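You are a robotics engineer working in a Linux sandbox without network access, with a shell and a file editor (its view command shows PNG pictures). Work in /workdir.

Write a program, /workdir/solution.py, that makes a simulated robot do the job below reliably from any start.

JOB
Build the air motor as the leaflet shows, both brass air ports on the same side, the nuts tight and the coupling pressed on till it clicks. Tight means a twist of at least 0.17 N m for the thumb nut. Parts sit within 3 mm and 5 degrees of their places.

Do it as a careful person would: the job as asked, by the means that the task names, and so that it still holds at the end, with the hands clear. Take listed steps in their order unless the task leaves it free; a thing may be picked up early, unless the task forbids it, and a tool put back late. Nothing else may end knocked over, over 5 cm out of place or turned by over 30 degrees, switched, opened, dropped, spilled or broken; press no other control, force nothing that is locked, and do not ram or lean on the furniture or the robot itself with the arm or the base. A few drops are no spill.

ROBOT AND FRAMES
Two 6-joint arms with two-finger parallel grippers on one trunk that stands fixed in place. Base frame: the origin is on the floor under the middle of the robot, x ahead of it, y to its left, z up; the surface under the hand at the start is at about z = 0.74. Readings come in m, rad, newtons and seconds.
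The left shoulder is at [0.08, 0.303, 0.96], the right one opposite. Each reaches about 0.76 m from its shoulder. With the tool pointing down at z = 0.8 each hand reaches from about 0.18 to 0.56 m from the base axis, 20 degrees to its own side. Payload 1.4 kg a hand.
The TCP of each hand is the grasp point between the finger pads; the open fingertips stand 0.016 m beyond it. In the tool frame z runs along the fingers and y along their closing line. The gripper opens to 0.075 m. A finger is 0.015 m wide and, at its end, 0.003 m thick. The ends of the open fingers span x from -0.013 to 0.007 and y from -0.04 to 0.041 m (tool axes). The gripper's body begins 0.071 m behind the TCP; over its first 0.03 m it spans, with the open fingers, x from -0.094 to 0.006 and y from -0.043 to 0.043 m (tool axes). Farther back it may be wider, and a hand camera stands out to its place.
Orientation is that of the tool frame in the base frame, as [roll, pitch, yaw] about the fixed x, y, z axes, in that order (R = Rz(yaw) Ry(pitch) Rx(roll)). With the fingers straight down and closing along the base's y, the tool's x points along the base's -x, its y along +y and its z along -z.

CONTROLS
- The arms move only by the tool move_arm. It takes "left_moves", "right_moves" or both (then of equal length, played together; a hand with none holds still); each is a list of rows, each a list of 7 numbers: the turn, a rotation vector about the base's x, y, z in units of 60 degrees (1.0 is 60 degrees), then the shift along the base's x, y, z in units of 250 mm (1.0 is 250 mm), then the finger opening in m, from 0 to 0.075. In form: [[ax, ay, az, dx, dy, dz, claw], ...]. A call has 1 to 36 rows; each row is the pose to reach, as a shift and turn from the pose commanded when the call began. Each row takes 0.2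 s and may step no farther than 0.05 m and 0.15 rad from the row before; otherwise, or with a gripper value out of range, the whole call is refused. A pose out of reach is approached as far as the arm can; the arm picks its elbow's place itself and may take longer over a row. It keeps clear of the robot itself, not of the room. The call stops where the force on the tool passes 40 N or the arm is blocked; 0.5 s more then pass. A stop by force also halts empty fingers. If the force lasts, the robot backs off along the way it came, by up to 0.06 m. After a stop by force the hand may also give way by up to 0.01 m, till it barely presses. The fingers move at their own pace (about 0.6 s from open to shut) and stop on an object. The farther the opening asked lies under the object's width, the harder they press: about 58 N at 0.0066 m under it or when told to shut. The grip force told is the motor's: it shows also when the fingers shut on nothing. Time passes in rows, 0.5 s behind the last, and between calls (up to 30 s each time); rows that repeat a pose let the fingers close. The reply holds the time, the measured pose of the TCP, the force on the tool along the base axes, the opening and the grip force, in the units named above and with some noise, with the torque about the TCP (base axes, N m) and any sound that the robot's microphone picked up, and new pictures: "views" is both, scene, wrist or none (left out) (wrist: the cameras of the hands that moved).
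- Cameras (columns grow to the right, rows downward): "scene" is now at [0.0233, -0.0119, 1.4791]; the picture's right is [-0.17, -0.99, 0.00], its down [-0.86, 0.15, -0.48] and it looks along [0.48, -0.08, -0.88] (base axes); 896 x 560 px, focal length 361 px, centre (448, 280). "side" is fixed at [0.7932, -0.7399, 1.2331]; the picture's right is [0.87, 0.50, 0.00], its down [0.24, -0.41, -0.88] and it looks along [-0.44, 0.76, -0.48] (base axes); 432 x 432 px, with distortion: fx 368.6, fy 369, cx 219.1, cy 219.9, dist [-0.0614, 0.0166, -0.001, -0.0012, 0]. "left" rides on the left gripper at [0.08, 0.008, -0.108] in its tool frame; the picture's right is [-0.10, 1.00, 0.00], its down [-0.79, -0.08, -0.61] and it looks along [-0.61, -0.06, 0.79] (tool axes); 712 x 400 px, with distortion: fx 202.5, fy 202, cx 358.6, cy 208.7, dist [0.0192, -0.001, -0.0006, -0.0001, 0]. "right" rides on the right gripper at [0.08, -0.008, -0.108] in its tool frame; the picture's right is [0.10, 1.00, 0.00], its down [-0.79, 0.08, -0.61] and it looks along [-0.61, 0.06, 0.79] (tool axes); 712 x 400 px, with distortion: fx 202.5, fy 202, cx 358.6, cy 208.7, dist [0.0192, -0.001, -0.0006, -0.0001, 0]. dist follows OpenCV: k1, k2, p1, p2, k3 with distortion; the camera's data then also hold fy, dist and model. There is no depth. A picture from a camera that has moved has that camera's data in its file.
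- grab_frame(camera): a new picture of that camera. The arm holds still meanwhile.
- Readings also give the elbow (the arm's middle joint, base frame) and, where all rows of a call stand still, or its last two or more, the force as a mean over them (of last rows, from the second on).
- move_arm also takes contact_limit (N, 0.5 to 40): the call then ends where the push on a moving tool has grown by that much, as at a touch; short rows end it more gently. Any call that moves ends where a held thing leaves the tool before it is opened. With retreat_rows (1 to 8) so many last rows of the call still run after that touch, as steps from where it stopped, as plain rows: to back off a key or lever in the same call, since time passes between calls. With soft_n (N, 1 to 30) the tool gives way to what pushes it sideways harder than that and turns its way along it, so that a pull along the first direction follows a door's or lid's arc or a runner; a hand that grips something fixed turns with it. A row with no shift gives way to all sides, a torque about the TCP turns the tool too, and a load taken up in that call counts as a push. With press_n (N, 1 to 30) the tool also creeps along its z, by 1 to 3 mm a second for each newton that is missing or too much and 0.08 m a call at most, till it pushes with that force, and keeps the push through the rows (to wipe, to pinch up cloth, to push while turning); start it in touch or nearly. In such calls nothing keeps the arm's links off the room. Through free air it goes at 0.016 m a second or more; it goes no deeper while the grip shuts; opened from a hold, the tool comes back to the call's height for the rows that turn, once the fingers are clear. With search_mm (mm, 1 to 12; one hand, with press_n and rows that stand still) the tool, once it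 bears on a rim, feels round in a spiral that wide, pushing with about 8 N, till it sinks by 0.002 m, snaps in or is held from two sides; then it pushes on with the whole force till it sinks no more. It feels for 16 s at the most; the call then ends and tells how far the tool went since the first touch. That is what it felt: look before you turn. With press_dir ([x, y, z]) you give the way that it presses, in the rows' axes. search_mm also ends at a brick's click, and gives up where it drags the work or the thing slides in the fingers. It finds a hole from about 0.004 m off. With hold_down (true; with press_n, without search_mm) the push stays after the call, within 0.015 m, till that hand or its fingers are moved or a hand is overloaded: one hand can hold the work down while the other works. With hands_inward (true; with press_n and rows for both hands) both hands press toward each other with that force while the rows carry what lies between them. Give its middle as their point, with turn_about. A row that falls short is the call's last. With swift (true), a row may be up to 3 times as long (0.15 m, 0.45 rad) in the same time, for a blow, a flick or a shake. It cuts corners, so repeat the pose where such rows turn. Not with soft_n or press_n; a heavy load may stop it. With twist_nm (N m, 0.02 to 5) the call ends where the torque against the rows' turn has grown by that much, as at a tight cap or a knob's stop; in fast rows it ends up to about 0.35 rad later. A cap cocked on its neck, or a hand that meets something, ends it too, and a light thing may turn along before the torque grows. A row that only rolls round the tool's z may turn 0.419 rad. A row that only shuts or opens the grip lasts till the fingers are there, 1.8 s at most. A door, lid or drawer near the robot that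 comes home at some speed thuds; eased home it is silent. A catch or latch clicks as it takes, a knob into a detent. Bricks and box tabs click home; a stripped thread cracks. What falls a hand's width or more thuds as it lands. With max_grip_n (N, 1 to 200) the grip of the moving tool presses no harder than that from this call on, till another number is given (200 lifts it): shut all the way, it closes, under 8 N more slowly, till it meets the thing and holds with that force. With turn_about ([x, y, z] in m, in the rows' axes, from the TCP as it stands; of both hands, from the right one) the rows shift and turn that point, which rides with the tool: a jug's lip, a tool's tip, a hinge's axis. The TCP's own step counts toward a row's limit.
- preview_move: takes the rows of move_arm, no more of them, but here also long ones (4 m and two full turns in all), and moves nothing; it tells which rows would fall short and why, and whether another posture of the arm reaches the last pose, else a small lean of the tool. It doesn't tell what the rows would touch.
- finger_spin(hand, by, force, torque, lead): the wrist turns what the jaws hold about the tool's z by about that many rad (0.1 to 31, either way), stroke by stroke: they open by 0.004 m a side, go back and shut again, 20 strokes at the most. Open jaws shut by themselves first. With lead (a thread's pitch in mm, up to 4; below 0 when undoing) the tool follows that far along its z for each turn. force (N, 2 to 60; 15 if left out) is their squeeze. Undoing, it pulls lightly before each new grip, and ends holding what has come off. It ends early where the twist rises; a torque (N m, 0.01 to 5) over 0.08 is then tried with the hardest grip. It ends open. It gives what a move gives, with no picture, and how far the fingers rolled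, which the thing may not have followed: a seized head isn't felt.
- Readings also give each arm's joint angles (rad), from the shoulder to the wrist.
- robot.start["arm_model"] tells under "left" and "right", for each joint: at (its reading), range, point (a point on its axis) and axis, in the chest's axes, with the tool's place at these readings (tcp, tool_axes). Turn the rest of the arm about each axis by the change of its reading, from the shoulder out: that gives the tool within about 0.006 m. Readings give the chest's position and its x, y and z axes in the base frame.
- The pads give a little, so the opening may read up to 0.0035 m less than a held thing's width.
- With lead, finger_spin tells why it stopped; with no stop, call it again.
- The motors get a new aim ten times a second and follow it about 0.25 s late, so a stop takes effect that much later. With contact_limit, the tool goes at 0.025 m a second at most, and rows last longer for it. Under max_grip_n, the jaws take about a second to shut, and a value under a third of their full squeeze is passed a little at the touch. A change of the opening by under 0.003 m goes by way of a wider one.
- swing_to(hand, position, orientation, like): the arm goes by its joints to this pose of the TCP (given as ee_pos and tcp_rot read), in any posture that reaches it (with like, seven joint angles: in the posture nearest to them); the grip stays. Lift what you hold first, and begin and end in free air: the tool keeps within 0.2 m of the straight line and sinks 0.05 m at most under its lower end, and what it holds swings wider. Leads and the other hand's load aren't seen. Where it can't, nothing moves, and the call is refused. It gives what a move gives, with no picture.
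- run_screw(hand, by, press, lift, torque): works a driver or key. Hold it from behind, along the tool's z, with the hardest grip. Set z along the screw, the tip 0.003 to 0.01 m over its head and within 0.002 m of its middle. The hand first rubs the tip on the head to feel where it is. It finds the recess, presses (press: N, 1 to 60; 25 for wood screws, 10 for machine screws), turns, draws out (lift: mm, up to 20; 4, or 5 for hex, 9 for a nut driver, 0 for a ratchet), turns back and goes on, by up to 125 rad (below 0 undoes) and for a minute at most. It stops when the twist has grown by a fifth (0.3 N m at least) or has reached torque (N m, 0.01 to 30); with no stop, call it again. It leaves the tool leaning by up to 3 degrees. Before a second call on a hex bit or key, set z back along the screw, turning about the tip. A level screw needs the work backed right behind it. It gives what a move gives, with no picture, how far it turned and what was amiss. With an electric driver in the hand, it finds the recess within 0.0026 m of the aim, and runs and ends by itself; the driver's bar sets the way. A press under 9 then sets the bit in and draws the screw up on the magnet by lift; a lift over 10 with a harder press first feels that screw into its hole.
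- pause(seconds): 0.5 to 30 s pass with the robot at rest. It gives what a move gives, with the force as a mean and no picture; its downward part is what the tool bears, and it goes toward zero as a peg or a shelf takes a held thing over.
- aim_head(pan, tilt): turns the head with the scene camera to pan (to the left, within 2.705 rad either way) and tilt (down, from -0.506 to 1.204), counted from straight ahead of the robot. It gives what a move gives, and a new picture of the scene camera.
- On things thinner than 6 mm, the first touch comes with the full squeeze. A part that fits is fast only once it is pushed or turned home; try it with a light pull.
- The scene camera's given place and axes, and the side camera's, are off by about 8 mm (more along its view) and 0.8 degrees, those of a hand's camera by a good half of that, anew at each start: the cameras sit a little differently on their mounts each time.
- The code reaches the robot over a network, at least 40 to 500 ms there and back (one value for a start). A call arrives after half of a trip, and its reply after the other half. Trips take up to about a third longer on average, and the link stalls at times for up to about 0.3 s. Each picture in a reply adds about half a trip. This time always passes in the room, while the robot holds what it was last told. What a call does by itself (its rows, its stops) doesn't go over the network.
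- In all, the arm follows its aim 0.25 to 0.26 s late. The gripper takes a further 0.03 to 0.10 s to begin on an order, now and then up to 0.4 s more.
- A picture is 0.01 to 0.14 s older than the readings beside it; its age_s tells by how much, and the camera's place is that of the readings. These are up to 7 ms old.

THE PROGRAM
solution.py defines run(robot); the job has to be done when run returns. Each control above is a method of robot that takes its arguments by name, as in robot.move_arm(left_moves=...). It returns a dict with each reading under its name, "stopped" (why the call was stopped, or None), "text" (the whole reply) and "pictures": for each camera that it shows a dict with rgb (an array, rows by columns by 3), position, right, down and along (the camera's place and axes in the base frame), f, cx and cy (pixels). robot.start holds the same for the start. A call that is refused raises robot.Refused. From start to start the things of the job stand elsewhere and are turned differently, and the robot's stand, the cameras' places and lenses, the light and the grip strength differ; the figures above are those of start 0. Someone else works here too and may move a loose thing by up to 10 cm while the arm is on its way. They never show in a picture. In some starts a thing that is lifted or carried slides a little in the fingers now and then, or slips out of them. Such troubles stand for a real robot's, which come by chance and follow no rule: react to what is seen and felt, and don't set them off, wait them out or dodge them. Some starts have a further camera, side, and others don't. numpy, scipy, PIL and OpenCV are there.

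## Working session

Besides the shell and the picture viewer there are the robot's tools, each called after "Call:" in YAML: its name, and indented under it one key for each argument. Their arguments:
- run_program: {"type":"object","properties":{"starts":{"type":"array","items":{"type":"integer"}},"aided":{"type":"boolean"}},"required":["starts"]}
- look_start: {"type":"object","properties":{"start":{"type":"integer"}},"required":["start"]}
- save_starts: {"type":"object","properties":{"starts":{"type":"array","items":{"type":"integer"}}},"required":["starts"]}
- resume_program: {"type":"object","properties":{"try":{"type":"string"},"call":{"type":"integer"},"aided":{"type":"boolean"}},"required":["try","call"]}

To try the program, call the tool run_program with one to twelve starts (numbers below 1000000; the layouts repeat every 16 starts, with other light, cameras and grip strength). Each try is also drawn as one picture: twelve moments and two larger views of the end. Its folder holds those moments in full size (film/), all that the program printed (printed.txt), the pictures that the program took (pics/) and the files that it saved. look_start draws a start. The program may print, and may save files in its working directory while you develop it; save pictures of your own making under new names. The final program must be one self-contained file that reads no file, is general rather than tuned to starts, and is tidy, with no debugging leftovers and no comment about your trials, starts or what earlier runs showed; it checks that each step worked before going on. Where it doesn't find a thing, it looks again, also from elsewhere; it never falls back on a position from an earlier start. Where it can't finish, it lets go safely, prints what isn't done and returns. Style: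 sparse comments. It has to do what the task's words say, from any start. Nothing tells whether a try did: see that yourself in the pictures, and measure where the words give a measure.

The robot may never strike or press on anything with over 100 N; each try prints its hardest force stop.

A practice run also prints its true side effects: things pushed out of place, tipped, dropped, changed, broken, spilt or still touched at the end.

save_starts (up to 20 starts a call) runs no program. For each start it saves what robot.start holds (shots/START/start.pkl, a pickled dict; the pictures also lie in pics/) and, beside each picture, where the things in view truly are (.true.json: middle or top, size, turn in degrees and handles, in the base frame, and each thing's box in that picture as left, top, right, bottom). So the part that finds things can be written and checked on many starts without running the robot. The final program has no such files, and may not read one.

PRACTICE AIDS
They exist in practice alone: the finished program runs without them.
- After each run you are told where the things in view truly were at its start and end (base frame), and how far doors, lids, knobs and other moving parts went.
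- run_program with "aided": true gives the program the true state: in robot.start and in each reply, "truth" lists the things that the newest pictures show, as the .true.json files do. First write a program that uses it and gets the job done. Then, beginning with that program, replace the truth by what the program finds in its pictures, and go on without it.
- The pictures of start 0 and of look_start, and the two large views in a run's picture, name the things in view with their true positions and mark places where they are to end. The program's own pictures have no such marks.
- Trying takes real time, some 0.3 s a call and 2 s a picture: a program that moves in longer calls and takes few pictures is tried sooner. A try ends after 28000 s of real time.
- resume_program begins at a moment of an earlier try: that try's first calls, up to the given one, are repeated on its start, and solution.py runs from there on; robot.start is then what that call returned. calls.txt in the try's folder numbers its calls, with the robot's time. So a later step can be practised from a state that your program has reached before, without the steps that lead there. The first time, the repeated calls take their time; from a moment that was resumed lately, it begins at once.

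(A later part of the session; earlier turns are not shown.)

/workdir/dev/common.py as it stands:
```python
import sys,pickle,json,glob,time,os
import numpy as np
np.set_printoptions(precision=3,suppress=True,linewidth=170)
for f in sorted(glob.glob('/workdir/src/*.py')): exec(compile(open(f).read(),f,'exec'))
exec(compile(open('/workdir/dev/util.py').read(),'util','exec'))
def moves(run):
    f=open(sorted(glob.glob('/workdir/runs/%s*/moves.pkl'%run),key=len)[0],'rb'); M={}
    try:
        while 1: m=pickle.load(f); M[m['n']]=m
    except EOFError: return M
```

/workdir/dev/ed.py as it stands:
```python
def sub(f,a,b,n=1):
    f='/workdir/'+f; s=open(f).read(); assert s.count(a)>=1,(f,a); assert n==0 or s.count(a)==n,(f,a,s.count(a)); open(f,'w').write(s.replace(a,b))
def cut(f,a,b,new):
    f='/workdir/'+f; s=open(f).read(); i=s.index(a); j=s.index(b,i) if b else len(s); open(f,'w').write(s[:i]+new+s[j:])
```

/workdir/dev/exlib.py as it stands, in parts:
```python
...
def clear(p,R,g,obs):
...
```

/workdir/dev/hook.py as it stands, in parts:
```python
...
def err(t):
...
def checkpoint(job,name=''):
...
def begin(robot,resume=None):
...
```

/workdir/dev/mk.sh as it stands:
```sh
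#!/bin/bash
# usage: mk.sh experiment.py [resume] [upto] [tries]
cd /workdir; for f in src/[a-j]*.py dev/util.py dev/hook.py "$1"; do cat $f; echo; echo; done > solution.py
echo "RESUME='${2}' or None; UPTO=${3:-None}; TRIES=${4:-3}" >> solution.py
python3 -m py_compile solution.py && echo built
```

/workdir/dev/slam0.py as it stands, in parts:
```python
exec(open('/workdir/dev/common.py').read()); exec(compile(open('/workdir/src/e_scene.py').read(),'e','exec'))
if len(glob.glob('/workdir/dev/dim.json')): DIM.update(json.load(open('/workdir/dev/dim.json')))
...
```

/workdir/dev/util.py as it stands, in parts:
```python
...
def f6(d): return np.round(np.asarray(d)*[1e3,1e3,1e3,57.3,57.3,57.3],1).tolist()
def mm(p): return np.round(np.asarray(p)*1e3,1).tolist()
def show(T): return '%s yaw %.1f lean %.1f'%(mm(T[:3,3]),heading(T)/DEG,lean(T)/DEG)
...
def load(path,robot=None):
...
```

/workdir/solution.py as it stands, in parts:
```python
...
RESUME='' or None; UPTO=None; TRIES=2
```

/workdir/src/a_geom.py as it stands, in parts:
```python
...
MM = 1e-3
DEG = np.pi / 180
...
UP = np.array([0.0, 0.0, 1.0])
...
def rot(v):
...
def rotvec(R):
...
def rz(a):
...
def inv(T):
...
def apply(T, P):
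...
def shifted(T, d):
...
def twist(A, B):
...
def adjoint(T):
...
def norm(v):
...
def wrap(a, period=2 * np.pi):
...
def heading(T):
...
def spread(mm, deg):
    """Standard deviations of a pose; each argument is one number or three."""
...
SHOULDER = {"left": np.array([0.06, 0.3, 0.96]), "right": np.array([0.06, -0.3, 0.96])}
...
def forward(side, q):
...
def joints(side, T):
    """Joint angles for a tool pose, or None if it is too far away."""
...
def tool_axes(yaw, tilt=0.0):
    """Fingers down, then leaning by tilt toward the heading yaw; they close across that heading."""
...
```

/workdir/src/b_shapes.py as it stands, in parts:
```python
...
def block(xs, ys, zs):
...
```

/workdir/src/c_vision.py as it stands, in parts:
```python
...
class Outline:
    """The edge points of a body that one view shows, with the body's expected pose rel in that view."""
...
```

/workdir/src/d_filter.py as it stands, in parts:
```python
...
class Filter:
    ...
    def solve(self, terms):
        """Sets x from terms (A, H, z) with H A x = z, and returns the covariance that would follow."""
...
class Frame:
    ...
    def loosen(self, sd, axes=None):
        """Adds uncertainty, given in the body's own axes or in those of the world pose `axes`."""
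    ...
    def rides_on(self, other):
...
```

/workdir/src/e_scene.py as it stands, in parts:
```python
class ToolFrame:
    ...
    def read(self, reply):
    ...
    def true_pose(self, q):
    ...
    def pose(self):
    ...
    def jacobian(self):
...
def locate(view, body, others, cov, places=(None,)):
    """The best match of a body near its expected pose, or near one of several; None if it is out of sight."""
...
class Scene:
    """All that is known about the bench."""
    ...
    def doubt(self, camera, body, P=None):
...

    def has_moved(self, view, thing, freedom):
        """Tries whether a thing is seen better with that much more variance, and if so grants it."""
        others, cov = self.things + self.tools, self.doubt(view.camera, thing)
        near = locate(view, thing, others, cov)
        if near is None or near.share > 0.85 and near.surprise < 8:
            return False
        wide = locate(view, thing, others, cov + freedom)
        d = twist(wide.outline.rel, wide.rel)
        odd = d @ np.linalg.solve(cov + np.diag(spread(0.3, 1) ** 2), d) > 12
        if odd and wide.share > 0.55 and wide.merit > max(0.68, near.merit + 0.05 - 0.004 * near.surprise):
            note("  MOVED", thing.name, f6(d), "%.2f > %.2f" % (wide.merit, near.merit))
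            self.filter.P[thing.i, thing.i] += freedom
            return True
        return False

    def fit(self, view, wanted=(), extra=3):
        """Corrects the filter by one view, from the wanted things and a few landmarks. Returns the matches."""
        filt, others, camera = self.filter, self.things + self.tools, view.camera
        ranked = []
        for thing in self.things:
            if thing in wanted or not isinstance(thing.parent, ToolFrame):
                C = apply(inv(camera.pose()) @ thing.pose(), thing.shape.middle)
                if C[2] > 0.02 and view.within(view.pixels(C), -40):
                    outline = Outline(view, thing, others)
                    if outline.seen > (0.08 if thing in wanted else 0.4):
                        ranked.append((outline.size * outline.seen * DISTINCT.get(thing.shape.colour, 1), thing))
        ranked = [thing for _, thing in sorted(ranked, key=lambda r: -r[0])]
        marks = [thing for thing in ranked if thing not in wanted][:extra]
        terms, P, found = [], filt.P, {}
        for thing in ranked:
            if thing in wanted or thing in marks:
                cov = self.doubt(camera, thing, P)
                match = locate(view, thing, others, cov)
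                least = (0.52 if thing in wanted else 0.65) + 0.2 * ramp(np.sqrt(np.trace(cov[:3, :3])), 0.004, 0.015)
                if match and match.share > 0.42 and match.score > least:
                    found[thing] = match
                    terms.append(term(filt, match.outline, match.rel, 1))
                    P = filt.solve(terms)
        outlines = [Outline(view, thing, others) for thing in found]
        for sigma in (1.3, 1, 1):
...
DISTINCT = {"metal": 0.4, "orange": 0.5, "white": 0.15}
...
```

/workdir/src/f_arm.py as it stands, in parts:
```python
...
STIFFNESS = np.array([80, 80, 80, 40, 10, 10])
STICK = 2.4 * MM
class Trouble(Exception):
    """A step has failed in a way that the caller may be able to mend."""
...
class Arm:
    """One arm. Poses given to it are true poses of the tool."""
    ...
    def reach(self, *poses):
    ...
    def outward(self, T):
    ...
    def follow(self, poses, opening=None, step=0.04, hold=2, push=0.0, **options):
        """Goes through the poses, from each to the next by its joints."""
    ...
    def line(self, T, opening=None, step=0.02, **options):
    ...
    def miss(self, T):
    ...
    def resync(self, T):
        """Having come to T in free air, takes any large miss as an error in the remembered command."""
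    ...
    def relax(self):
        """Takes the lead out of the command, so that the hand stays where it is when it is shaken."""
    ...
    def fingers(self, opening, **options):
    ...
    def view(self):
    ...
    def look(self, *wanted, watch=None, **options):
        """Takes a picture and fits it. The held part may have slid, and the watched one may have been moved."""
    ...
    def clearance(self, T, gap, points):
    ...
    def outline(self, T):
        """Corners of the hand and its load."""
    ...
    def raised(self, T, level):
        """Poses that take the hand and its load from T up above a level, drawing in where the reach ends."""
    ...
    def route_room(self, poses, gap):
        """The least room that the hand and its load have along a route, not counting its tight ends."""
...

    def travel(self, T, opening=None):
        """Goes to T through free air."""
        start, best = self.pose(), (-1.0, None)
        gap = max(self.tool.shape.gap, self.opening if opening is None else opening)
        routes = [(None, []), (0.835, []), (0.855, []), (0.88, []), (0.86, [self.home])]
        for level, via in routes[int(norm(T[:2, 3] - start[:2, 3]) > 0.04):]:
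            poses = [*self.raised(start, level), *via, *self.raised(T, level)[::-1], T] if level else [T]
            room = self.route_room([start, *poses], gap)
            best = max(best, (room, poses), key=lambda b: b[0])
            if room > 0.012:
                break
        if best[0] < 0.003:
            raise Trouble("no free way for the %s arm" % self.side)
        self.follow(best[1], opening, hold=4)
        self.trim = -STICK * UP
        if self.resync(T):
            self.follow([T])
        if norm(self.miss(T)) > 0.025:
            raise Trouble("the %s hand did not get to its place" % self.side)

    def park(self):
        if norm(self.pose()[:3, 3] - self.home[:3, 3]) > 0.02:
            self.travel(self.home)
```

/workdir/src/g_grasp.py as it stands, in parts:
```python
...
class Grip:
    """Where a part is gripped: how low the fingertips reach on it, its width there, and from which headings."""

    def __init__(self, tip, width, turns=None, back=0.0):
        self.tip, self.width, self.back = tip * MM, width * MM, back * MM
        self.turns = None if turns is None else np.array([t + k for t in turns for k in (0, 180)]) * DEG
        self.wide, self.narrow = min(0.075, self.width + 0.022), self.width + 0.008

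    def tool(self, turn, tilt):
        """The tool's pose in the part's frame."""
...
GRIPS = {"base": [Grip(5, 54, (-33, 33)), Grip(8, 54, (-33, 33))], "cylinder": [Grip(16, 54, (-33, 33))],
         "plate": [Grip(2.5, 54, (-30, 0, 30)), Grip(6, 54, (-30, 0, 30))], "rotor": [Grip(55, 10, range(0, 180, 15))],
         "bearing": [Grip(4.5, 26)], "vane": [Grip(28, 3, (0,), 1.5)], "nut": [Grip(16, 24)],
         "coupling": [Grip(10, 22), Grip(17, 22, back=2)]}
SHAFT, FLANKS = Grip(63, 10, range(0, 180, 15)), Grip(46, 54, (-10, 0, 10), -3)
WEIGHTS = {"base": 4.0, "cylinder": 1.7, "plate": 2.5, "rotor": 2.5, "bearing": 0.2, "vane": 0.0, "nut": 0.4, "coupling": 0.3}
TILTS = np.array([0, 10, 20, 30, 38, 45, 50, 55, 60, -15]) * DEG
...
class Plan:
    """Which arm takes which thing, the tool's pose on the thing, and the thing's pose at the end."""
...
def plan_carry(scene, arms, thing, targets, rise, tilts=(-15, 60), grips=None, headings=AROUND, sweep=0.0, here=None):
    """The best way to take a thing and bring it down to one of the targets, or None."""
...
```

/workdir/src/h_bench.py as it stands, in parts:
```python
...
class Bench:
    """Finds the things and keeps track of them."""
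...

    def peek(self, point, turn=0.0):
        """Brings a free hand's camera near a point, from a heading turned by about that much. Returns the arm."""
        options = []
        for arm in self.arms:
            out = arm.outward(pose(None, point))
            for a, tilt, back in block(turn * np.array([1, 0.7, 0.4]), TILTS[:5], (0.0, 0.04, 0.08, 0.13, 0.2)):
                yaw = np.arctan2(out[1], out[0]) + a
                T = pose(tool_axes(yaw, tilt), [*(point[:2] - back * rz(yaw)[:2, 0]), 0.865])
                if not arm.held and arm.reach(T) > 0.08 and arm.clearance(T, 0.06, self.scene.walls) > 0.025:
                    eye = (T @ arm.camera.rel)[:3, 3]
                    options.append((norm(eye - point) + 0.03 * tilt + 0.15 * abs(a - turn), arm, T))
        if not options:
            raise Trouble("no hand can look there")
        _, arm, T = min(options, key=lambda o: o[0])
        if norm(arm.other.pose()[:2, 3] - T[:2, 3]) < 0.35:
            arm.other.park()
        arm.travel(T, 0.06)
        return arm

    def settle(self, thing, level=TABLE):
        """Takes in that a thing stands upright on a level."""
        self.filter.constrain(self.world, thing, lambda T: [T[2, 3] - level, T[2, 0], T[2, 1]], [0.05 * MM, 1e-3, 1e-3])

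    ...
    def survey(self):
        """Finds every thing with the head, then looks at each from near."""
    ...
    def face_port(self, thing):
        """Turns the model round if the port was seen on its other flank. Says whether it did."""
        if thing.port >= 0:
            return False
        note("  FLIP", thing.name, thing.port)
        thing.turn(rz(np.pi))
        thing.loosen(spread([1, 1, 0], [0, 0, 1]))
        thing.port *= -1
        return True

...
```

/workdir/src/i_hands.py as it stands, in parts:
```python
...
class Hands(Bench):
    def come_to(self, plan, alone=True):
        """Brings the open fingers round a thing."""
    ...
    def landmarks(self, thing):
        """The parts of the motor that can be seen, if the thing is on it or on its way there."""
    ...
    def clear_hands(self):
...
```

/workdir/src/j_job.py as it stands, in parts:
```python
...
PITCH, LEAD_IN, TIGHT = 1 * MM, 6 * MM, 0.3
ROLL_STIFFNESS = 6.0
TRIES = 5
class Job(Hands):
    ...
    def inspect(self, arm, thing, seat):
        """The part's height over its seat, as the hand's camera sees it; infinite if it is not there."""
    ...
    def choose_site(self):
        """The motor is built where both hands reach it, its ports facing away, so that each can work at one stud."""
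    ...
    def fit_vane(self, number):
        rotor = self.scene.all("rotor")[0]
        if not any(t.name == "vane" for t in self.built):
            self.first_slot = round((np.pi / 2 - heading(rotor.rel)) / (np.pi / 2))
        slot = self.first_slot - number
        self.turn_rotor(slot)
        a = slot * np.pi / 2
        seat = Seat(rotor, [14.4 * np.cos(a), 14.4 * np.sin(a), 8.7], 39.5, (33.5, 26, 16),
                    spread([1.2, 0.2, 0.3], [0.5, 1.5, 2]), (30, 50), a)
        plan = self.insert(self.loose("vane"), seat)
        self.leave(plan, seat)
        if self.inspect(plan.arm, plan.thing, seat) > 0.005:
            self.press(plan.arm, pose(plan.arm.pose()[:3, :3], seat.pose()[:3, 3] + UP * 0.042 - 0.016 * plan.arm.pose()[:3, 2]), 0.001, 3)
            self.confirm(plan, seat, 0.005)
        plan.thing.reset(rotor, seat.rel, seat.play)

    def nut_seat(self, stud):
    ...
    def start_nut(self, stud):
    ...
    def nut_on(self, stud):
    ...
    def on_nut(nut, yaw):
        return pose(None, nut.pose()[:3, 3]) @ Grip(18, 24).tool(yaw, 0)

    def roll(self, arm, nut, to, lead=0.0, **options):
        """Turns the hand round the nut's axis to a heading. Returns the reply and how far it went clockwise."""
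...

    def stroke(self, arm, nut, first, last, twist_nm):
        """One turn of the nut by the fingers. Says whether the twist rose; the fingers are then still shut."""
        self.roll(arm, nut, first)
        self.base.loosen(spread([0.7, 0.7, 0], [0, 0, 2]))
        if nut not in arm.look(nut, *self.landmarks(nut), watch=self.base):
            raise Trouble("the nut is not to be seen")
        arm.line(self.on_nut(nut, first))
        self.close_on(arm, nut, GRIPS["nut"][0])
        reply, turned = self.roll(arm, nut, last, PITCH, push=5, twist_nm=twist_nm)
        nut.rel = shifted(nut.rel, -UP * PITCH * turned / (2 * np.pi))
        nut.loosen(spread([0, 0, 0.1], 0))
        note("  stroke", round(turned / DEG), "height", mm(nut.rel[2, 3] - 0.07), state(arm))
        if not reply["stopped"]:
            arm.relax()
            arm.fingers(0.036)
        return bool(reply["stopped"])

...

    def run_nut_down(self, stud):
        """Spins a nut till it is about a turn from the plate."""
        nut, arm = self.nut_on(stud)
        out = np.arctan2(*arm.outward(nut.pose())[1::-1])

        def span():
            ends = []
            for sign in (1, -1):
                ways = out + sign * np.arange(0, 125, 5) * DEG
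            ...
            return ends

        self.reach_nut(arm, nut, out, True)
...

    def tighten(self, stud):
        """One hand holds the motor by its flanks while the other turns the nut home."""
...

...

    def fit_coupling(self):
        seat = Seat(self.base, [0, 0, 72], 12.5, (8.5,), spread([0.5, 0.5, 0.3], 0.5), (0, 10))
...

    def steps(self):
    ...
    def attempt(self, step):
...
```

```bash
cd /workdir && python3 - <<'E'
exec(open('dev/ed.py').read())
sub('src/g_grasp.py','Grip(46, 54, (-10, 0, 10), -3)','Grip(44, 55.5, (-8, 0, 8), -1)')
sub('src/g_grasp.py','"vane": [Grip(28, 3, (0,), 1.5)]','"vane": [Grip(28, 3, (0,), 1.5), Grip(31, 3, (0,), 3)]')
sub('src/g_grasp.py','Grip(17, 22, back=2)]','Grip(17, 22, back=2), Grip(25.5, 15, back=2)]')
# second pass for missed things
sub('src/e_scene.py','''        for thing in ranked:
            if thing in wanted or thing in marks:
''','''        for thing in ranked + [t for t in ranked[:2] if t in wanted]:
            if thing not in found and (thing in wanted or thing in marks):
''')
cut('src/e_scene.py','    def has_moved','    def fit(','''    def has_moved(self, view, thing, freedom):
        """Tries whether a thing is seen better with that much more variance, and if so grants it."""
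        others = self.things + self.tools
        part = max((t for t in self.things if t.rides_on(thing) and (t is thing or t.name in ("cylinder", "plate"))),
                   key=lambda t: Outline(view, t, others).size * DISTINCT.get(t.shape.colour, 1))
        cov, A = self.doubt(view.camera, part), adjoint(inv(part.pose()) @ thing.pose())
        near = locate(view, part, others, cov)
        if near is None or near.share > 0.85 and near.surprise < 8:
            return False
        wide = locate(view, part, others, cov + A @ freedom @ A.T) or near
        d = twist(wide.outline.rel, wide.rel)
        odd = d @ np.linalg.solve(cov + np.diag(spread(0.3, 1) ** 2), d) > 12
        if odd and wide.share > 0.55 and wide.merit > max(0.68, near.merit + 0.05 - 0.004 * near.surprise):
            note("  MOVED", thing.name, part.name, f6(d), "%.2f > %.2f" % (wide.merit, near.merit))
            self.filter.P[thing.i, thing.i] += freedom
            return True
        return False

''')
cut('src/f_arm.py','    def travel(','    def park(','''    def route(self, T, opening=None):
        """Poses that lead to T through free air, or None."""
        start, best = self.pose(), (0.003, None)
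        gap = max(self.tool.shape.gap, self.opening if opening is None else opening)
        routes = [(None, []), (0.835, []), (0.855, []), (0.88, []), (0.86, [self.home])]
        for level, via in routes[int(norm(T[:2, 3] - start[:2, 3]) > 0.04):]:
            poses = [*self.raised(start, level), *via, *self.raised(T, level)[::-1], T] if level else [T]
            best = max(best, (self.route_room([start, *poses], gap), poses), key=lambda b: b[0])
            if best[0] > 0.012:
                break
        return best[1]

    def travel(self, T, opening=None, route=None):
        route = route or self.route(T, opening)
        if not route:
            raise Trouble("no free way for the %s arm" % self.side)
        self.follow(route, opening, hold=4)
        self.trim = -STICK * UP
        if self.resync(T):
            self.follow([T])
        if norm(self.miss(T)) > 0.025:
            raise Trouble("the %s hand did not get to its place" % self.side)

''')
cut('src/h_bench.py','    def peek(','    def settle(','''    def peek(self, point, turn=0.0):
        """Brings a free hand's camera near a point, from a heading turned by about that much. Returns the arm."""
        options = []
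        for arm in self.arms:
            out = arm.outward(pose(None, point))
            for a, tilt, back in block(np.linspace(-92, 92, 9) * DEG, TILTS[:5], (0.0, 0.04, 0.08, 0.13, 0.2)):
                yaw = np.arctan2(out[1], out[0]) + a
                T = pose(tool_axes(yaw, tilt), [*(point[:2] - back * rz(yaw)[:2, 0]), 0.865])
                options.append((norm((T @ arm.camera.rel)[:3, 3] - point) + 0.03 * tilt + 0.15 * abs(a - turn), arm, T))
        for _, arm, T in sorted(options, key=lambda o: o[0]):
            if not arm.held and arm.reach(T) > 0.08 and arm.clearance(T, 0.06, self.scene.walls) > 0.025:
                if norm(arm.other.pose()[:2, 3] - T[:2, 3]) < 0.35:
                    arm.other.park()
                route = arm.route(T, 0.06)
                if route:
                    arm.travel(T, 0.06, route)
                    return arm
        raise Trouble("no hand can look there")

''')
sub('src/h_bench.py','''        thing.loosen(spread([1, 1, 0], [0, 0, 1]))
        thing.port *= -1''','''        thing.loosen(spread([2, 2, 0], [0, 0, 3]))
        thing.port *= -1''')
sub('src/j_job.py','spread([1.2, 0.2, 0.3], [0.5, 1.5, 2]), (30, 50), a)','spread([1.2, 0.2, 0.3], [0.5, 1.5, 2]), (30, 60), a)')
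cut('src/j_job.py','    def tighten(','    def fit_coupling(','''    def hold_motor(self, arm):
        plan = plan_carry(self.scene, [arm], self.base, [self.base.pose()], 0.025, (59, 61), [FLANKS])
        if not plan:
            raise Trouble("no hand can hold the motor")
        note("HOLD", show(self.base.pose() @ plan.hold))
        self.come_to(plan)
        self.close_on(arm, self.base, FLANKS)
        arm.relax()
        self.base.loosen(spread([1.5, 1.5, 0], [0, 0, 2]))
        arm.look(*self.landmarks(self.base), watch=self.base)

    def tighten(self, stud):
        """One hand holds the motor by its flanks while the other turns the nut home."""
        nut, arm = self.nut_on(stud)
        self.hold_motor(arm.other)
        middle = wrap(heading(arm.other.pose()) + np.pi / 2, np.pi) + np.sign(SHOULDER[arm.side][1]) * 33 * DEG
        first, last = middle + 29 * DEG, middle - 29 * DEG
        self.reach_nut(arm, nut, first, False)
        for _ in range(30):
            if self.stroke(arm, nut, first, last, 0.2) and self.pull_tight(arm, nut, first, last):
                break
        else:
            raise Trouble("the nut does not get tight")
        seated = self.inspect(arm, nut, self.nut_seat(stud)) < 0.0025
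        self.clear_hands()
        if not seated:
            raise Trouble("the nut jams above the plate")

    def pull_tight(self, arm, nut, first, last):
        """Winds up the soft wrist by the angle that the wanted twist takes, till the nut follows no more."""
        self.grip_nut(arm, nut, first)
        twists, angle = [], TIGHT / ROLL_STIFFNESS + 0.7 * DEG
        while len(twists) < 24 and wrap(heading(arm.pose()) + np.pi - last) > 0:
            before = heading(arm.pose())
            reply = arm.follow([self.on_nut(nut, before + np.pi - angle)], hold=6)
            twists.append(reply[arm.side + "_torque"][2])
            moved = wrap(before - heading(arm.pose()))
            note("  tight", "%.2f %.2f" % (moved / DEG, twists[-1]), "lag %.2f" % (rotvec(arm.command[:3, :3] @ arm.tool.reading[:3, :3].T)[2] / DEG))
            if len(twists) > 2 and (np.mean(twists[-3:]) > 0.9 * TIGHT or np.mean(twists[-3:]) < 0.4 * TIGHT):
                break
        self.free_nut(arm)
        return np.mean(twists[-3:]) > 0.8 * TIGHT

''')
cut('src/j_job.py','    def stroke(','    def run_nut_down(','''    def grip_nut(self, arm, nut, yaw):
        self.roll(arm, nut, yaw)
        self.base.loosen(spread([0.7, 0.7, 0], [0, 0, 2]))
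        if nut not in arm.look(nut, *self.landmarks(nut), watch=self.base):
            raise Trouble("the nut is not to be seen")
        arm.line(self.on_nut(nut, yaw))
        self.close_on(arm, nut, GRIPS["nut"][0])

    @staticmethod
    def free_nut(arm):
        arm.relax()
        arm.fingers(0.034)

    def stroke(self, arm, nut, first, last, twist_nm):
        """One turn of the nut by the fingers. Says whether the twist rose."""
        self.grip_nut(arm, nut, first)
        reply, turned = self.roll(arm, nut, last, PITCH, push=5, twist_nm=twist_nm)
        nut.rel = shifted(nut.rel, -UP * PITCH * turned / (2 * np.pi))
        nut.loosen(spread([0, 0, 0.1], 0))
        note("  stroke", round(turned / DEG), "height", mm(nut.rel[2, 3] - 0.07), state(arm))
        self.free_nut(arm)
        return bool(reply["stopped"])

    def reach_nut(self, arm, nut, yaw, alone):
        self.come_to(Plan(0, arm, nut, NUT, inv(nut.pose()) @ self.on_nut(nut, yaw), None), alone)

''')
sub('src/j_job.py','Grip(18, 24).tool','NUT.tool')
sub('src/j_job.py','self.close_on(arm, nut, GRIPS["nut"][0])','self.close_on(arm, nut, NUT)')
sub('src/j_job.py','arm.fingers(0.034)','arm.fingers(NUT.wide)')
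sub('src/g_grasp.py','def __init__(self, tip, width, turns=None, back=0.0):','def __init__(self, tip, width, turns=None, back=0.0, room=22):')
sub('src/g_grasp.py','self.width + 0.022)','self.width + room * MM)')
sub('src/g_grasp.py','SHAFT, FLANKS = Grip(63, 10, range(0, 180, 15)), Grip(44, 55.5, (-8, 0, 8), -1)','SHAFT, FLANKS, NUT = Grip(63, 10, range(0, 180, 15)), Grip(44, 55.5, (-8, 0, 8), -1), Grip(18, 24, room=11)')
E
cat > dev/t21.py <<'E'
import traceback
def ramp_test(job,arm,nut,yaw,sign,top,step=0.7):
    job.grip_nut(arm,nut,yaw); h0=heading(arm.pose()); c=0
    for i in range(70):
        c+=sign*step*DEG
        r=arm.follow([job.on_nut(nut,h0+np.pi+c)],hold=4)
        tq=r[arm.side+'_torque'][2]; lag=rotvec(arm.command[:3,:3]@arm.tool.reading[:3,:3].T)[2]/DEG
        note('  ramp cmd %.1f got %.2f lag %.2f tq %.2f'%(c/DEG,wrap(heading(arm.pose())-h0)/DEG,lag,tq),'holder tq %.2f'%r[arm.other.side+'_torque'][2],r[arm.side+'_wrist_force'])
        if abs(lag)>top or abs(c)>45*DEG or 'crack' in r['text'] or (sign>0 and c>16*DEG): break
    job.free_nut(arm)
def run(robot):
    start=int(os.getcwd().split('start')[-1]) if 'start' in os.getcwd() else -1
    job=begin(robot,RESUME); note(os.getcwd())
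    try:
        job.done=0; job.survey(); job.choose_site(); checkpoint(job,'survey')
        for t in job.scene.things: note('   ',t.name,show(t.pose()),'port %.0f'%t.port,err(t))
        if start not in (0,2,4,-1): return
        stud=32 if start==2 else -32
        for step in (job.place_base,job.fit_cylinder,job.fit_plate,lambda:job.start_nut(stud),lambda:job.run_nut_down(stud)):
            job.attempt(step); checkpoint(job)
        ch=job.clear_hands; job.clear_hands=lambda:0
        job.tighten(stud); del job.clear_hands; checkpoint(job,'tight')
        nut,arm=job.nut_on(stud)
        middle = wrap(heading(arm.other.pose()) + np.pi / 2, np.pi) + np.sign(SHOULDER[arm.side][1]) * 33 * DEG
        note('LOOSEN'); ramp_test(job,arm,nut,middle,1,9,0.5)
        note('TIGHTEN'); ramp_test(job,arm,nut,middle+29*DEG,-1,14)
        note('TIGHTEN'); ramp_test(job,arm,nut,middle+29*DEG,-1,14)
        note('LOOSEN'); ramp_test(job,arm,nut,middle,1,14)
        job.clear_hands(); note('DONE'); print('DONE')
    except Exception as e:
        note('FAILED',traceback.format_exc()); print('FAILED',repr(e))
E
cat > dev/fake.py <<'E'
# offline kinematic stand-in: python3 dev/fake.py RUN/ckN.pkl ...
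exec(open('/workdir/dev/common.py').read())
import traceback
LOG=[]
def note(*w): LOG.append(' '.join(map(str,w)))
def state(arm): return ''
class Spy:
    class Refused(Exception): pass
    def __init__(s): s.t=0; s.n=0; s.width=0.02; s.tq=0
    def move_arm(s,**kw):
        s.n+=1
        for arm in s.job.arms:
            rows=kw.get(arm.side+'_moves')
            if not rows: continue
            assert len(rows)<=36; last=np.zeros(7)
            for r in np.array(rows):
                assert norm(r[3:6]-last[3:6])*0.25<=0.05 and norm(rotvec(rot(r[:3]*60*DEG)@rot(last[:3]*60*DEG).T))<=0.15*(3 if kw.get('swift') else 1) and 0<=r[6]<=0.075,(r,last); last=r
            T=pose(rot(last[:3]*60*DEG)@arm.command[:3,:3],arm.command[:3,3]+last[3:6]*0.25); s.t+=0.2*len(rows)+0.6
            q=joints(arm.side,T)
            if q is not None and arm.load:
                Tt=arm.tool.true_pose(q); force=arm.load*Tt[2,:3]; point=apply(arm.held.rel,arm.held.shape.middle)
                T=forward(arm.side,q-jacobian(arm.side,q).T@np.r_[force,np.cross(point,force)]/STIFFNESS)
            s.r[arm.side+'_ee_pos']=T[:3,3]; s.r[arm.side+'_tcp_rot']=Rotation.from_matrix(T[:3,:3]).as_euler('xyz')
            s.r[arm.side+'_finger_gap']=last[6] or s.width; s.r[arm.side+'_torque']=[0,0,0.6]
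        s.r['stopped']='twist' if 'twist_nm' in kw and s.job.holding else None; s.r['text']='snap'
        return dict(s.r)
class M: merit=1; share=1
def fake():
    Scene.fit=lambda s,view,wanted=(),extra=3:{t:M for t in wanted}
    Scene.has_moved=lambda *a:False
    Arm.view=lambda s:None
    Bench.take_stock=lambda s:None
    co=Hands.close_on
    def close_on(s,arm,thing,grip): s.robot.width=grip.width; s.holding=getattr(s,'holding',0) or grip is FLANKS; co(s,arm,thing,grip)
    Hands.close_on=close_on
fake(); TRIES=1
def play(job,tag,verbose=False):
    R=job.robot; R.job=job; R.r={}; job.holding=False
    for a in job.arms: R.r.update({k:v for k,v in a.reply.items() if k.startswith(a.side)})
    LOG.clear(); t0=time.time(); name='site'
    try:
        job.choose_site()
        for name,step in job.steps(): note('STEP',name); job.attempt(step)
        job.clear_hands(); res='ok'
    except Exception as e:
        res='FAILED %s: %r'%(name,e)
        if not isinstance(e,Trouble) or verbose: traceback.print_exc()
    picks=[l.split() for l in LOG if l.startswith('PICK')]
    print(tag,res,'%.0fs cpu, %.0fs, %d calls'%(time.time()-t0,R.t,R.n),mm(job.site[:2,3]),' '.join('%s%s%.0f'%(p[1][:2],p[2][0].upper(),180-float(p[10])) for p in picks),'relays',LOG.count('RELAY'),flush=True)
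    if verbose: print('\n'.join(l for l in LOG if not l.startswith('  ')))
    return res
if __name__=='__main__':
    for p in sys.argv[1:]:
        if p!='-v': play(load(p,Spy()),p.split('/')[-2],'-v' in sys.argv)
E
python3 dev/fake.py runs/030_start{3,9,10}/ck*.pkl & python3 dev/fake.py runs/030_start{13,6}/ck*.pkl runs/031_start12/ck26.pkl; wait
```

```text
030_start13 ok 31s cpu, 1033s, 549 calls [340.0, 0.0] baL10 beL28 cyL0 roL20 vaR30 vaR30 vaR30 vaR30 plR0 beL0 nuR20 nuR10 coL0 relays 0
030_start3 ok 32s cpu, 1056s, 567 calls [340.0, -20.0] baL0 beL0 cyR10 roL0 vaR30 vaR30 vaR30 vaR30 plR10 beL28 nuR10 nuR10 coL55 coL10 relays 1
030_start9 ok 34s cpu, 1046s, 553 calls [340.0, 0.0] baR20 beL0 cyR0 roL30 vaR30 vaR30 vaR30 vaR30 plR10 beL0 nuR10 nuR0 coL0 relays 0
030_start6 ok 36s cpu, 1046s, 566 calls [360.0, -40.0] baL38 baL0 beL0 cyL10 roL10 vaR30 vaR30 vaR30 vaR30 plR0 beL0 nuR0 nuR20 coR0 relays 1
030_start10 FAILED vane 1: Trouble('no hand can bring the vane to its place') 5s cpu, 143s, 89 calls [340.0, 0.0] baL0 beL0 cyL1 roL0 relays 0
031_start12 ok 24s cpu, 1040s, 553 calls [340.0, 0.0] baR0 beL0 cyR0 roL0 vaR30 vaR30 vaR31 vaR30 plR0 beL10 nuR30 nuR20 coL10 relays 0
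```

```bash
cd /workdir && dev/mk.sh dev/t21.py "" None 2; (for i in $(seq 40); do sleep 20; ps -eo rss,pcpu,args --sort=-rss | head -4 | cut -c1-80; free -m | sed -n 2p; done > w/mem.txt 2>&1 &)
```

```text
built
```

Call:
run_program:
  starts: [0,2,4,5,7,8,11,14,15]
  aided: true

```text
start 0: the program ran to its end; ended at 29 s after 9 calls; force stops 0; side effects: none; picture: runs/032_start0/film.png
truly, at the start (base frame, m): motor base middle [0.398, -0.231, 0.781], turned 7.0 degrees; motor cylinder middle [0.491, -0.011, 0.76], turned -147.0 degrees; slotted rotor middle [0.643, 0.226, 0.779], turned -76.0 degrees; end plate middle [0.235, -0.333, 0.747], turned 13.0 degrees; ball bearing middle [0.525, 0.145, 0.77], turned -90.0 degrees; ball bearing middle [0.525, 0.095, 0.77], turned -90.0 degrees; fibre vane middle [0.52, -0.2, 0.765], turned 0.0 degrees; fibre vane middle [0.52, -0.24, 0.765], turned 0.0 degrees; fibre vane middle [0.52, -0.28, 0.765], turned 0.0 degrees; fibre vane middle [0.52, -0.32, 0.765], turned 0.0 degrees; thumb nut middle [0.624, -0.144, 0.753], turned -10.0 degrees; thumb nut middle [0.628, -0.325, 0.753], turned -129.0 degrees; drive coupling middle [0.392, -0.086, 0.756], turned 109.0 degrees
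truly, at the end (base frame, m): motor base middle [0.398, -0.231, 0.781], turned 7.0 degrees; motor cylinder middle [0.491, -0.011, 0.76], turned -147.0 degrees; slotted rotor middle [0.643, 0.226, 0.779], turned -76.0 degrees; end plate middle [0.235, -0.333, 0.747], turned 13.0 degrees; ball bearing middle [0.525, 0.145, 0.77], turned -90.0 degrees; ball bearing middle [0.525, 0.095, 0.77], turned -90.0 degrees; fibre vane middle [0.52, -0.2, 0.765], turned 0.0 degrees; fibre vane middle [0.52, -0.24, 0.765], turned 0.0 degrees; fibre vane middle [0.52, -0.28, 0.765], turned 0.0 degrees; fibre vane middle [0.52, -0.32, 0.765], turned 0.0 degrees; thumb nut middle [0.624, -0.144, 0.753], turned -10.0 degrees; thumb nut middle [0.628, -0.325, 0.753], turned -129.0 degrees; drive coupling middle [0.392, -0.086, 0.756], turned 109.0 degrees; leaflet middle [0.788, -0.035, 0.873], turned -98.0 degrees
FAILED Trouble('the right hand did not get to its place')

start 2: the program ran to its end; ended at 909 s after 524 calls; force stops 0; side effects: none; picture: runs/032_start2/film.png
truly, at the start (base frame, m): motor base middle [0.485, 0.132, 0.781], turned -140.0 degrees; motor cylinder middle [0.543, 0.45, 0.76], turned -132.0 degrees; slotted rotor middle [0.581, 0.177, 0.779], turned -74.0 degrees; end plate middle [0.333, 0.025, 0.747], turned -19.0 degrees; ball bearing middle [0.525, 0.295, 0.77], turned -90.0 degrees; ball bearing middle [0.525, 0.245, 0.77], turned -90.0 degrees; fibre vane middle [0.52, -0.05, 0.765], turned 0.0 degrees; fibre vane middle [0.52, -0.09, 0.765], turned 0.0 degrees; fibre vane middle [0.52, -0.13, 0.765], turned 0.0 degrees; fibre vane middle [0.52, -0.17, 0.765], turned 0.0 degrees; thumb nut middle [0.632, 0.02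, 0.753], turned 140.0 degrees; thumb nut middle [0.351, -0.122, 0.753], turned 20.0 degrees; drive coupling middle [0.607, 0.295, 0.756], turned -59.0 degrees
truly, at the end (base frame, m): motor base middle [0.346, 0.013, 0.781], turned 75.0 degrees; motor cylinder middle [0.346, 0.013, 0.776], turned 75.0 degrees; slotted rotor middle [0.581, 0.177, 0.779], turned -74.0 degrees; end plate middle [0.345, 0.013, 0.803], turned -105.0 degrees; ball bearing middle [0.525, 0.295, 0.77], turned -90.0 degrees; ball bearing middle [0.525, 0.245, 0.77], turned -90.0 degrees; fibre vane middle [0.52, -0.05, 0.765], turned 0.0 degrees; fibre vane middle [0.52, -0.09, 0.765], turned 0.0 degrees; fibre vane middle [0.52, -0.13, 0.765], turned 0.0 degrees; thumb nut middle [0.632, 0.02, 0.753], turned 140.0 degrees; thumb nut middle [0.353, 0.044, 0.823], turned -38.0 degrees; drive coupling middle [0.607, 0.295, 0.756], turned -59.0 degrees
DONE

start 4: the program ran to its end; ended at 1027 s after 540 calls; force stops 0; side effects: none; picture: runs/032_start4/film.png
truly, at the start (base frame, m): motor base middle [0.547, 0.023, 0.781], turned 19.0 degrees; motor cylinder middle [0.367, 0.156, 0.76], turned -72.0 degrees; slotted rotor middle [0.381, 0.283, 0.779], turned 139.0 degrees; end plate middle [0.427, -0.051, 0.747], turned -164.0 degrees; ball bearing middle [0.525, 0.194, 0.77], turned -98.0 degrees; ball bearing middle [0.525, 0.145, 0.77], turned -90.0 degrees; fibre vane middle [0.52, -0.15, 0.765], turned 0.0 degrees; fibre vane middle [0.52, -0.19, 0.765], turned 0.0 degrees; fibre vane middle [0.52, -0.23, 0.765], turned 0.0 degrees; fibre vane middle [0.52, -0.27, 0.765], turned 0.0 degrees; thumb nut middle [0.436, -0.251, 0.753], turned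 -169.0 degrees; thumb nut middle [0.267, -0.066, 0.753], turned -32.0 degrees; drive coupling middle [0.41, 0.346, 0.756], turned 3.0 degrees
truly, at the end (base frame, m): motor base middle [0.342, -0.01, 0.781], turned 69.0 degrees; motor cylinder middle [0.342, -0.01, 0.776], turned 69.0 degrees; slotted rotor middle [0.381, 0.283, 0.779], turned 139.0 degrees; end plate middle [0.34, -0.009, 0.803], turned -111.0 degrees; ball bearing middle [0.525, 0.194, 0.77], turned -98.0 degrees; ball bearing middle [0.525, 0.145, 0.77], turned -90.0 degrees; fibre vane middle [0.52, -0.15, 0.765], turned 0.0 degrees; fibre vane middle [0.52, -0.19, 0.765], turned 0.0 degrees; fibre vane middle [0.52, -0.23, 0.765], turned 0.0 degrees; fibre vane middle [0.52, -0.27, 0.765], turned 0.0 degrees; thumb nut middle [0.436, -0.251, 0.753], turned -169.0 degrees; thumb nut middle [0.329, -0.039, 0.823], turned -133.0 degrees; drive coupling middle [0.41, 0.346, 0.756], turned 3.0 degrees
DONE

start 5: the program ran to its end; ended at 77 s after 25 calls; force stops 0; side effects: none; picture: runs/032_start5/film.png
truly, at the start (base frame, m): motor base middle [0.408, 0.246, 0.781], turned 79.0 degrees; motor cylinder middle [0.303, 0.403, 0.76], turned -7.0 degrees; slotted rotor middle [0.26, 0.231, 0.779], turned -134.0 degrees; end plate middle [0.334, 0.122, 0.747], turned 117.0 degrees; ball bearing middle [0.521, 0.436, 0.76], turned -100.0 degrees; ball bearing middle [0.525, 0.345, 0.77], turned -90.0 degrees; fibre vane middle [0.52, 0.05, 0.765], turned 0.0 degrees; fibre vane middle [0.52, 0.01, 0.765], turned 0.0 degrees; fibre vane middle [0.52, -0.03, 0.765], turned 0.0 degrees; fibre vane middle [0.52, -0.07, 0.765], turned 0.0 degrees; thumb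 nut middle [0.575, 0.225, 0.753], turned -76.0 degrees; thumb nut middle [0.604, 0.003, 0.753], turned 15.0 degrees; drive coupling middle [0.587, 0.388, 0.756], turned -66.0 degrees
truly, at the end (base frame, m): motor base middle [0.408, 0.246, 0.781], turned 79.0 degrees; motor cylinder middle [0.303, 0.403, 0.76], turned -7.0 degrees; slotted rotor middle [0.26, 0.231, 0.779], turned -134.0 degrees; end plate middle [0.334, 0.122, 0.747], turned 117.0 degrees; ball bearing middle [0.521, 0.436, 0.76], turned -100.0 degrees; ball bearing middle [0.525, 0.345, 0.77], turned -90.0 degrees; fibre vane middle [0.52, 0.05, 0.765], turned 0.0 degrees; fibre vane middle [0.52, 0.01, 0.765], turned 0.0 degrees; fibre vane middle [0.52, -0.03, 0.765], turned 0.0 degrees; fibre vane middle [0.52, -0.07, 0.765], turned 0.0 degrees; thumb nut middle [0.575, 0.225, 0.753], turned -76.0 degrees; thumb nut middle [0.604, 0.003, 0.753], turned 15.0 degrees; drive coupling middle [0.587, 0.388, 0.756], turned -66.0 degrees; leaflet middle [0.761, 0.255, 0.873], turned -89.0 degrees

start 7: the program ran to its end; ended at 95 s after 34 calls; force stops 0; side effects: none; picture: runs/032_start7/film.png
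truly, at the start (base frame, m): motor base middle [0.504, -0.004, 0.781], turned -161.0 degrees; motor cylinder middle [0.542, 0.105, 0.76], turned -1.0 degrees; slotted rotor middle [0.362, 0.329, 0.779], turned 73.0 degrees; end plate middle [0.409, -0.201, 0.747], turned -102.0 degrees; ball bearing middle [0.524, 0.281, 0.76], turned -89.0 degrees; ball bearing middle [0.525, 0.195, 0.77], turned -90.0 degrees; fibre vane middle [0.52, -0.1, 0.765], turned 0.0 degrees; fibre vane middle [0.52, -0.14, 0.765], turned 0.0 degrees; fibre vane middle [0.52, -0.18, 0.765], turned 0.0 degrees; fibre vane middle [0.52, -0.22, 0.765], turned 0.0 degrees; thumb nut middle [0.477, -0.291, 0.753], turned 66.0 degrees; thumb nut middle [0.617, -0.362, 0.753], turned 103.0 degrees; drive coupling middle [0.686, 0.227, 0.756], turned -179.0 degrees
truly, at the end (base frame, m): motor base middle [0.504, -0.004, 0.781], turned -161.0 degrees; motor cylinder middle [0.542, 0.105, 0.76], turned -1.0 degrees; slotted rotor middle [0.362, 0.329, 0.779], turned 73.0 degrees; end plate middle [0.409, -0.201, 0.747], turned -102.0 degrees; ball bearing middle [0.524, 0.281, 0.76], turned -89.0 degrees; ball bearing middle [0.525, 0.195, 0.77], turned -90.0 degrees; fibre vane middle [0.52, -0.1, 0.765], turned 0.0 degrees; fibre vane middle [0.52, -0.14, 0.765], turned 0.0 degrees; fibre vane middle [0.52, -0.18, 0.765], turned 0.0 degrees; fibre vane middle [0.52, -0.22, 0.765], turned 0.0 degrees; thumb nut middle [0.477, -0.291, 0.753], turned 66.0 degrees; thumb nut middle [0.617, -0.362, 0.753], turned 103.0 degrees; drive coupling middle [0.686, 0.227, 0.756], turned -179.0 degrees; leaflet middle [0.74, -0.053, 0.873], turned -89.0 degrees

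start 8: the program ran to its end; ended at 63 s after 24 calls; force stops 0; side effects: none; picture: runs/032_start8/film.png
truly, at the start (base frame, m): motor base middle [0.423, 0.248, 0.781], turned 56.0 degrees; motor cylinder middle [0.426, -0.067, 0.76], turned -51.0 degrees; slotted rotor middle [0.537, 0.116, 0.779], turned -54.0 degrees; end plate middle [0.414, -0.292, 0.747], turned -35.0 degrees; ball bearing middle [0.575, 0.245, 0.77], turned -90.0 degrees; ball bearing middle [0.575, 0.195, 0.77], turned -90.0 degrees; fibre vane middle [0.57, -0.1, 0.765], turned 0.0 degrees; fibre vane middle [0.57, -0.14, 0.765], turned 0.0 degrees; fibre vane middle [0.57, -0.18, 0.765], turned 0.0 degrees; fibre vane middle [0.57, -0.22, 0.765], turned 0.0 degrees; thumb nut middle [0.627, -0.122, 0.753], turned -146.0 degrees; thumb nut middle [0.5, -0.207, 0.753], turned -168.0 degrees; drive coupling middle [0.364, 0.063, 0.756], turned 130.0 degrees
truly, at the end (base frame, m): motor base middle [0.423, 0.248, 0.781], turned 56.0 degrees; motor cylinder middle [0.426, -0.067, 0.76], turned -51.0 degrees; slotted rotor middle [0.537, 0.116, 0.779], turned -54.0 degrees; end plate middle [0.414, -0.292, 0.747], turned -35.0 degrees; ball bearing middle [0.575, 0.245, 0.77], turned -90.0 degrees; ball bearing middle [0.575, 0.195, 0.77], turned -90.0 degrees; fibre vane middle [0.57, -0.1, 0.765], turned 0.0 degrees; fibre vane middle [0.57, -0.14, 0.765], turned 0.0 degrees; fibre vane middle [0.57, -0.18, 0.765], turned 0.0 degrees; fibre vane middle [0.57, -0.22, 0.765], turned 0.0 degrees; thumb nut middle [0.627, -0.122, 0.753], turned -146.0 degrees; thumb nut middle [0.5, -0.207, 0.753], turned -168.0 degrees; drive coupling middle [0.364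, 0.063, 0.756], turned 130.0 degrees; leaflet middle [0.795, 0.167, 0.873], turned -75.0 degrees

start 11: the program ran to its end; ended at 86 s after 32 calls; force stops 0; side effects: none; picture: runs/032_start11/film.png
truly, at the start (base frame, m): motor base middle [0.386, -0.144, 0.781], turned -15.0 degrees; motor cylinder middle [0.433, 0.088, 0.76], turned -44.0 degrees; slotted rotor middle [0.532, 0.09, 0.779], turned 129.0 degrees; end plate middle [0.609, -0.336, 0.747], turned 78.0 degrees; ball bearing middle [0.523, 0.22, 0.76], turned -80.0 degrees; ball bearing middle [0.527, 0.169, 0.76], turned -87.0 degrees; fibre vane middle [0.52, -0.15, 0.765], turned 0.0 degrees; fibre vane middle [0.52, -0.19, 0.765], turned 0.0 degrees; fibre vane middle [0.52, -0.23, 0.765], turned 0.0 degrees; fibre vane middle [0.52, -0.27, 0.765], turned 0.0 degrees; thumb nut middle [0.364, -0.392, 0.753], turned -43.0 degrees; thumb nut middle [0.472, -0.001, 0.753], turned -87.0 degrees; drive coupling middle [0.341, 0.37, 0.756], turned 110.0 degrees
truly, at the end (base frame, m): motor base middle [0.386, -0.144, 0.781], turned -15.0 degrees; motor cylinder middle [0.433, 0.088, 0.76], turned -44.0 degrees; slotted rotor middle [0.532, 0.09, 0.779], turned 129.0 degrees; end plate middle [0.609, -0.336, 0.747], turned 78.0 degrees; ball bearing middle [0.523, 0.22, 0.76], turned -80.0 degrees; ball bearing middle [0.527, 0.169, 0.76], turned -87.0 degrees; fibre vane middle [0.52, -0.15, 0.765], turned 0.0 degrees; fibre vane middle [0.52, -0.19, 0.765], turned 0.0 degrees; fibre vane middle [0.52, -0.23, 0.765], turned 0.0 degrees; fibre vane middle [0.52, -0.27, 0.765], turned 0.0 degrees; thumb nut middle [0.364, -0.392, 0.753], turned -43.0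 degrees; thumb nut middle [0.472, -0.001, 0.753], turned -87.0 degrees; drive coupling middle [0.341, 0.37, 0.756], turned 110.0 degrees; leaflet middle [0.76, 0.095, 0.873], turned -80.0 degrees

start 14: the program ran to its end; ended at 74 s after 25 calls; force stops 0; side effects: none; picture: runs/032_start14/film.png
truly, at the start (base frame, m): motor base middle [0.496, 0.078, 0.781], turned 125.0 degrees; motor cylinder middle [0.322, 0.198, 0.76], turned -87.0 degrees; slotted rotor middle [0.427, 0.269, 0.779], turned 119.0 degrees; end plate middle [0.345, 0.081, 0.747], turned -9.0 degrees; ball bearing middle [0.525, 0.245, 0.77], turned -90.0 degrees; ball bearing middle [0.525, 0.195, 0.77], turned -90.0 degrees; fibre vane middle [0.52, -0.1, 0.765], turned 0.0 degrees; fibre vane middle [0.52, -0.14, 0.765], turned 0.0 degrees; fibre vane middle [0.52, -0.18, 0.765], turned 0.0 degrees; fibre vane middle [0.52, -0.22, 0.765], turned 0.0 degrees; thumb nut middle [0.434, -0.06, 0.753], turned 4.0 degrees; thumb nut middle [0.453, -0.181, 0.753], turned 11.0 degrees; drive coupling middle [0.617, 0.253, 0.756], turned 119.0 degrees
truly, at the end (base frame, m): motor base middle [0.496, 0.078, 0.781], turned 125.0 degrees; motor cylinder middle [0.322, 0.198, 0.76], turned -87.0 degrees; slotted rotor middle [0.427, 0.269, 0.779], turned 119.0 degrees; end plate middle [0.345, 0.081, 0.747], turned -9.0 degrees; ball bearing middle [0.525, 0.245, 0.77], turned -90.0 degrees; ball bearing middle [0.525, 0.195, 0.77], turned -90.0 degrees; fibre vane middle [0.52, -0.1, 0.765], turned 0.0 degrees; fibre vane middle [0.52, -0.14, 0.765], turned 0.0 degrees; fibre vane middle [0.52, -0.18, 0.765], turned 0.0 degrees; fibre vane middle [0.52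, -0.22, 0.765], turned 0.0 degrees; thumb nut middle [0.434, -0.06, 0.753], turned 4.0 degrees; thumb nut middle [0.453, -0.181, 0.753], turned 11.0 degrees; drive coupling middle [0.617, 0.253, 0.756], turned 119.0 degrees; leaflet middle [0.732, -0.001, 0.873], turned -91.0 degrees

start 15: the program ran to its end; ended at 72 s after 29 calls; force stops 0; side effects: none; picture: runs/032_start15/film.png
truly, at the start (base frame, m): motor base middle [0.503, 0.047, 0.781], turned -1.0 degrees; motor cylinder middle [0.39, 0.286, 0.76], turned 170.0 degrees; slotted rotor middle [0.43, 0.401, 0.779], turned -75.0 degrees; end plate middle [0.377, -0.01, 0.747], turned -18.0 degrees; ball bearing middle [0.528, 0.312, 0.765], turned -91.0 degrees; ball bearing middle [0.525, 0.245, 0.77], turned -90.0 degrees; fibre vane middle [0.52, -0.05, 0.765], turned 0.0 degrees; fibre vane middle [0.52, -0.09, 0.765], turned 0.0 degrees; fibre vane middle [0.52, -0.13, 0.765], turned 0.0 degrees; fibre vane middle [0.52, -0.17, 0.765], turned 0.0 degrees; thumb nut middle [0.382, -0.079, 0.753], turned -178.0 degrees; thumb nut middle [0.604, -0.136, 0.753], turned 94.0 degrees; drive coupling middle [0.463, 0.218, 0.756], turned 100.0 degrees
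truly, at the end (base frame, m): motor base middle [0.503, 0.047, 0.781], turned -1.0 degrees; motor cylinder middle [0.39, 0.286, 0.76], turned 170.0 degrees; slotted rotor middle [0.43, 0.401, 0.779], turned -75.0 degrees; end plate middle [0.377, -0.01, 0.747], turned -18.0 degrees; ball bearing middle [0.528, 0.312, 0.765], turned -91.0 degrees; ball bearing middle [0.525, 0.245, 0.77], turned -90.0 degrees; fibre vane middle [0.52, -0.05, 0.765], turned 0.0 degrees; fibre vane middle [0.52, -0.09, 0.765], turned 0.0 degrees; fibre vane middle [0.52, -0.13, 0.765], turned 0.0 degrees; fibre vane middle [0.52, -0.17, 0.765], turned 0.0 degrees; thumb nut middle [0.382, -0.079, 0.753], turned -178.0 degrees; thumb nut middle [0.604, -0.136, 0.753], turned 94.0 degrees; drive coupling middle [0.463, 0.218, 0.756], turned 100.0 degrees; leaflet middle [0.738, 0.216, 0.873], turned -93.0 degrees
```

```bash
cd /workdir; head -25 w/mem.txt; for s in 0 2 4 5 7 8 11 14 15; do echo "== $s"; grep -E "STEP|TROUBLE|FAILED|RELAY|FOUND|MOVED|DONE|Error|CHECKP" runs/032_start$s/dev.log | cut -c1-150; done
```

```text
  RSS %CPU COMMAND
13676  0.6 /process_api --firecracker-init --addr 0.0.0.0:2024 --max-ws-buffer-s
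 5120  0.0 bash /dev/fd/3
Mem:            3987         355        3557          13         299        3632
  RSS %CPU COMMAND
13676  0.6 /process_api --firecracker-init --addr 0.0.0.0:2024 --max-ws-buffer-s
 5120  0.0 bash /dev/fd/3
Mem:            3987         357        3558          13         295        3629
  RSS %CPU COMMAND
Mem:            3987         990        2893          13         327        2997
  RSS %CPU COMMAND
Mem:            3987        1064        2818          13         328        2923
  RSS %CPU COMMAND
Mem:            3987        1003        2870          13         337        2983
== 0
   9   28.8 FAILED Traceback (most recent call last):
== 2
  23   57.2 CHECKPOINT 23 survey
  69  128.1 CHECKPOINT 69 
 101  181.7 CHECKPOINT 101 
 115  204.8   MOVED plate plate [-0.3, 0.0, -4.4, 0.0, 0.2, -0.7] 1.00 > 0.71
 132  231.1 CHECKPOINT 132 
 158  262.4 CHECKPOINT 158 
 234  474.1 CHECKPOINT 234 
 307  575.1 CHECKPOINT 307 tight
 524  908.6 DONE
== 4
  26   69.9 CHECKPOINT 26 survey
  50  114.6 CHECKPOINT 50 
  83  174.6 CHECKPOINT 83 
 114  229.3 CHECKPOINT 114 
 141  271.2 CHECKPOINT 141 
 217  494.9 CHECKPOINT 217 
 219  499.5   MOVED base plate [-1.8, 0.5, -1.3, 0.2, -0.1, -2.9] 1.26 > 1.17
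 323  669.0 CHECKPOINT 323 tight
 540 1026.8 DONE
== 5
  25   76.4 CHECKPOINT 25 survey
== 7
  34   94.7 CHECKPOINT 34 survey
== 8
  24   62.5 CHECKPOINT 24 survey
== 11
  32   85.5 CHECKPOINT 32 survey
== 14
  25   73.7 CHECKPOINT 25 survey
== 15
  29   71.4 CHECKPOINT 29 survey
```

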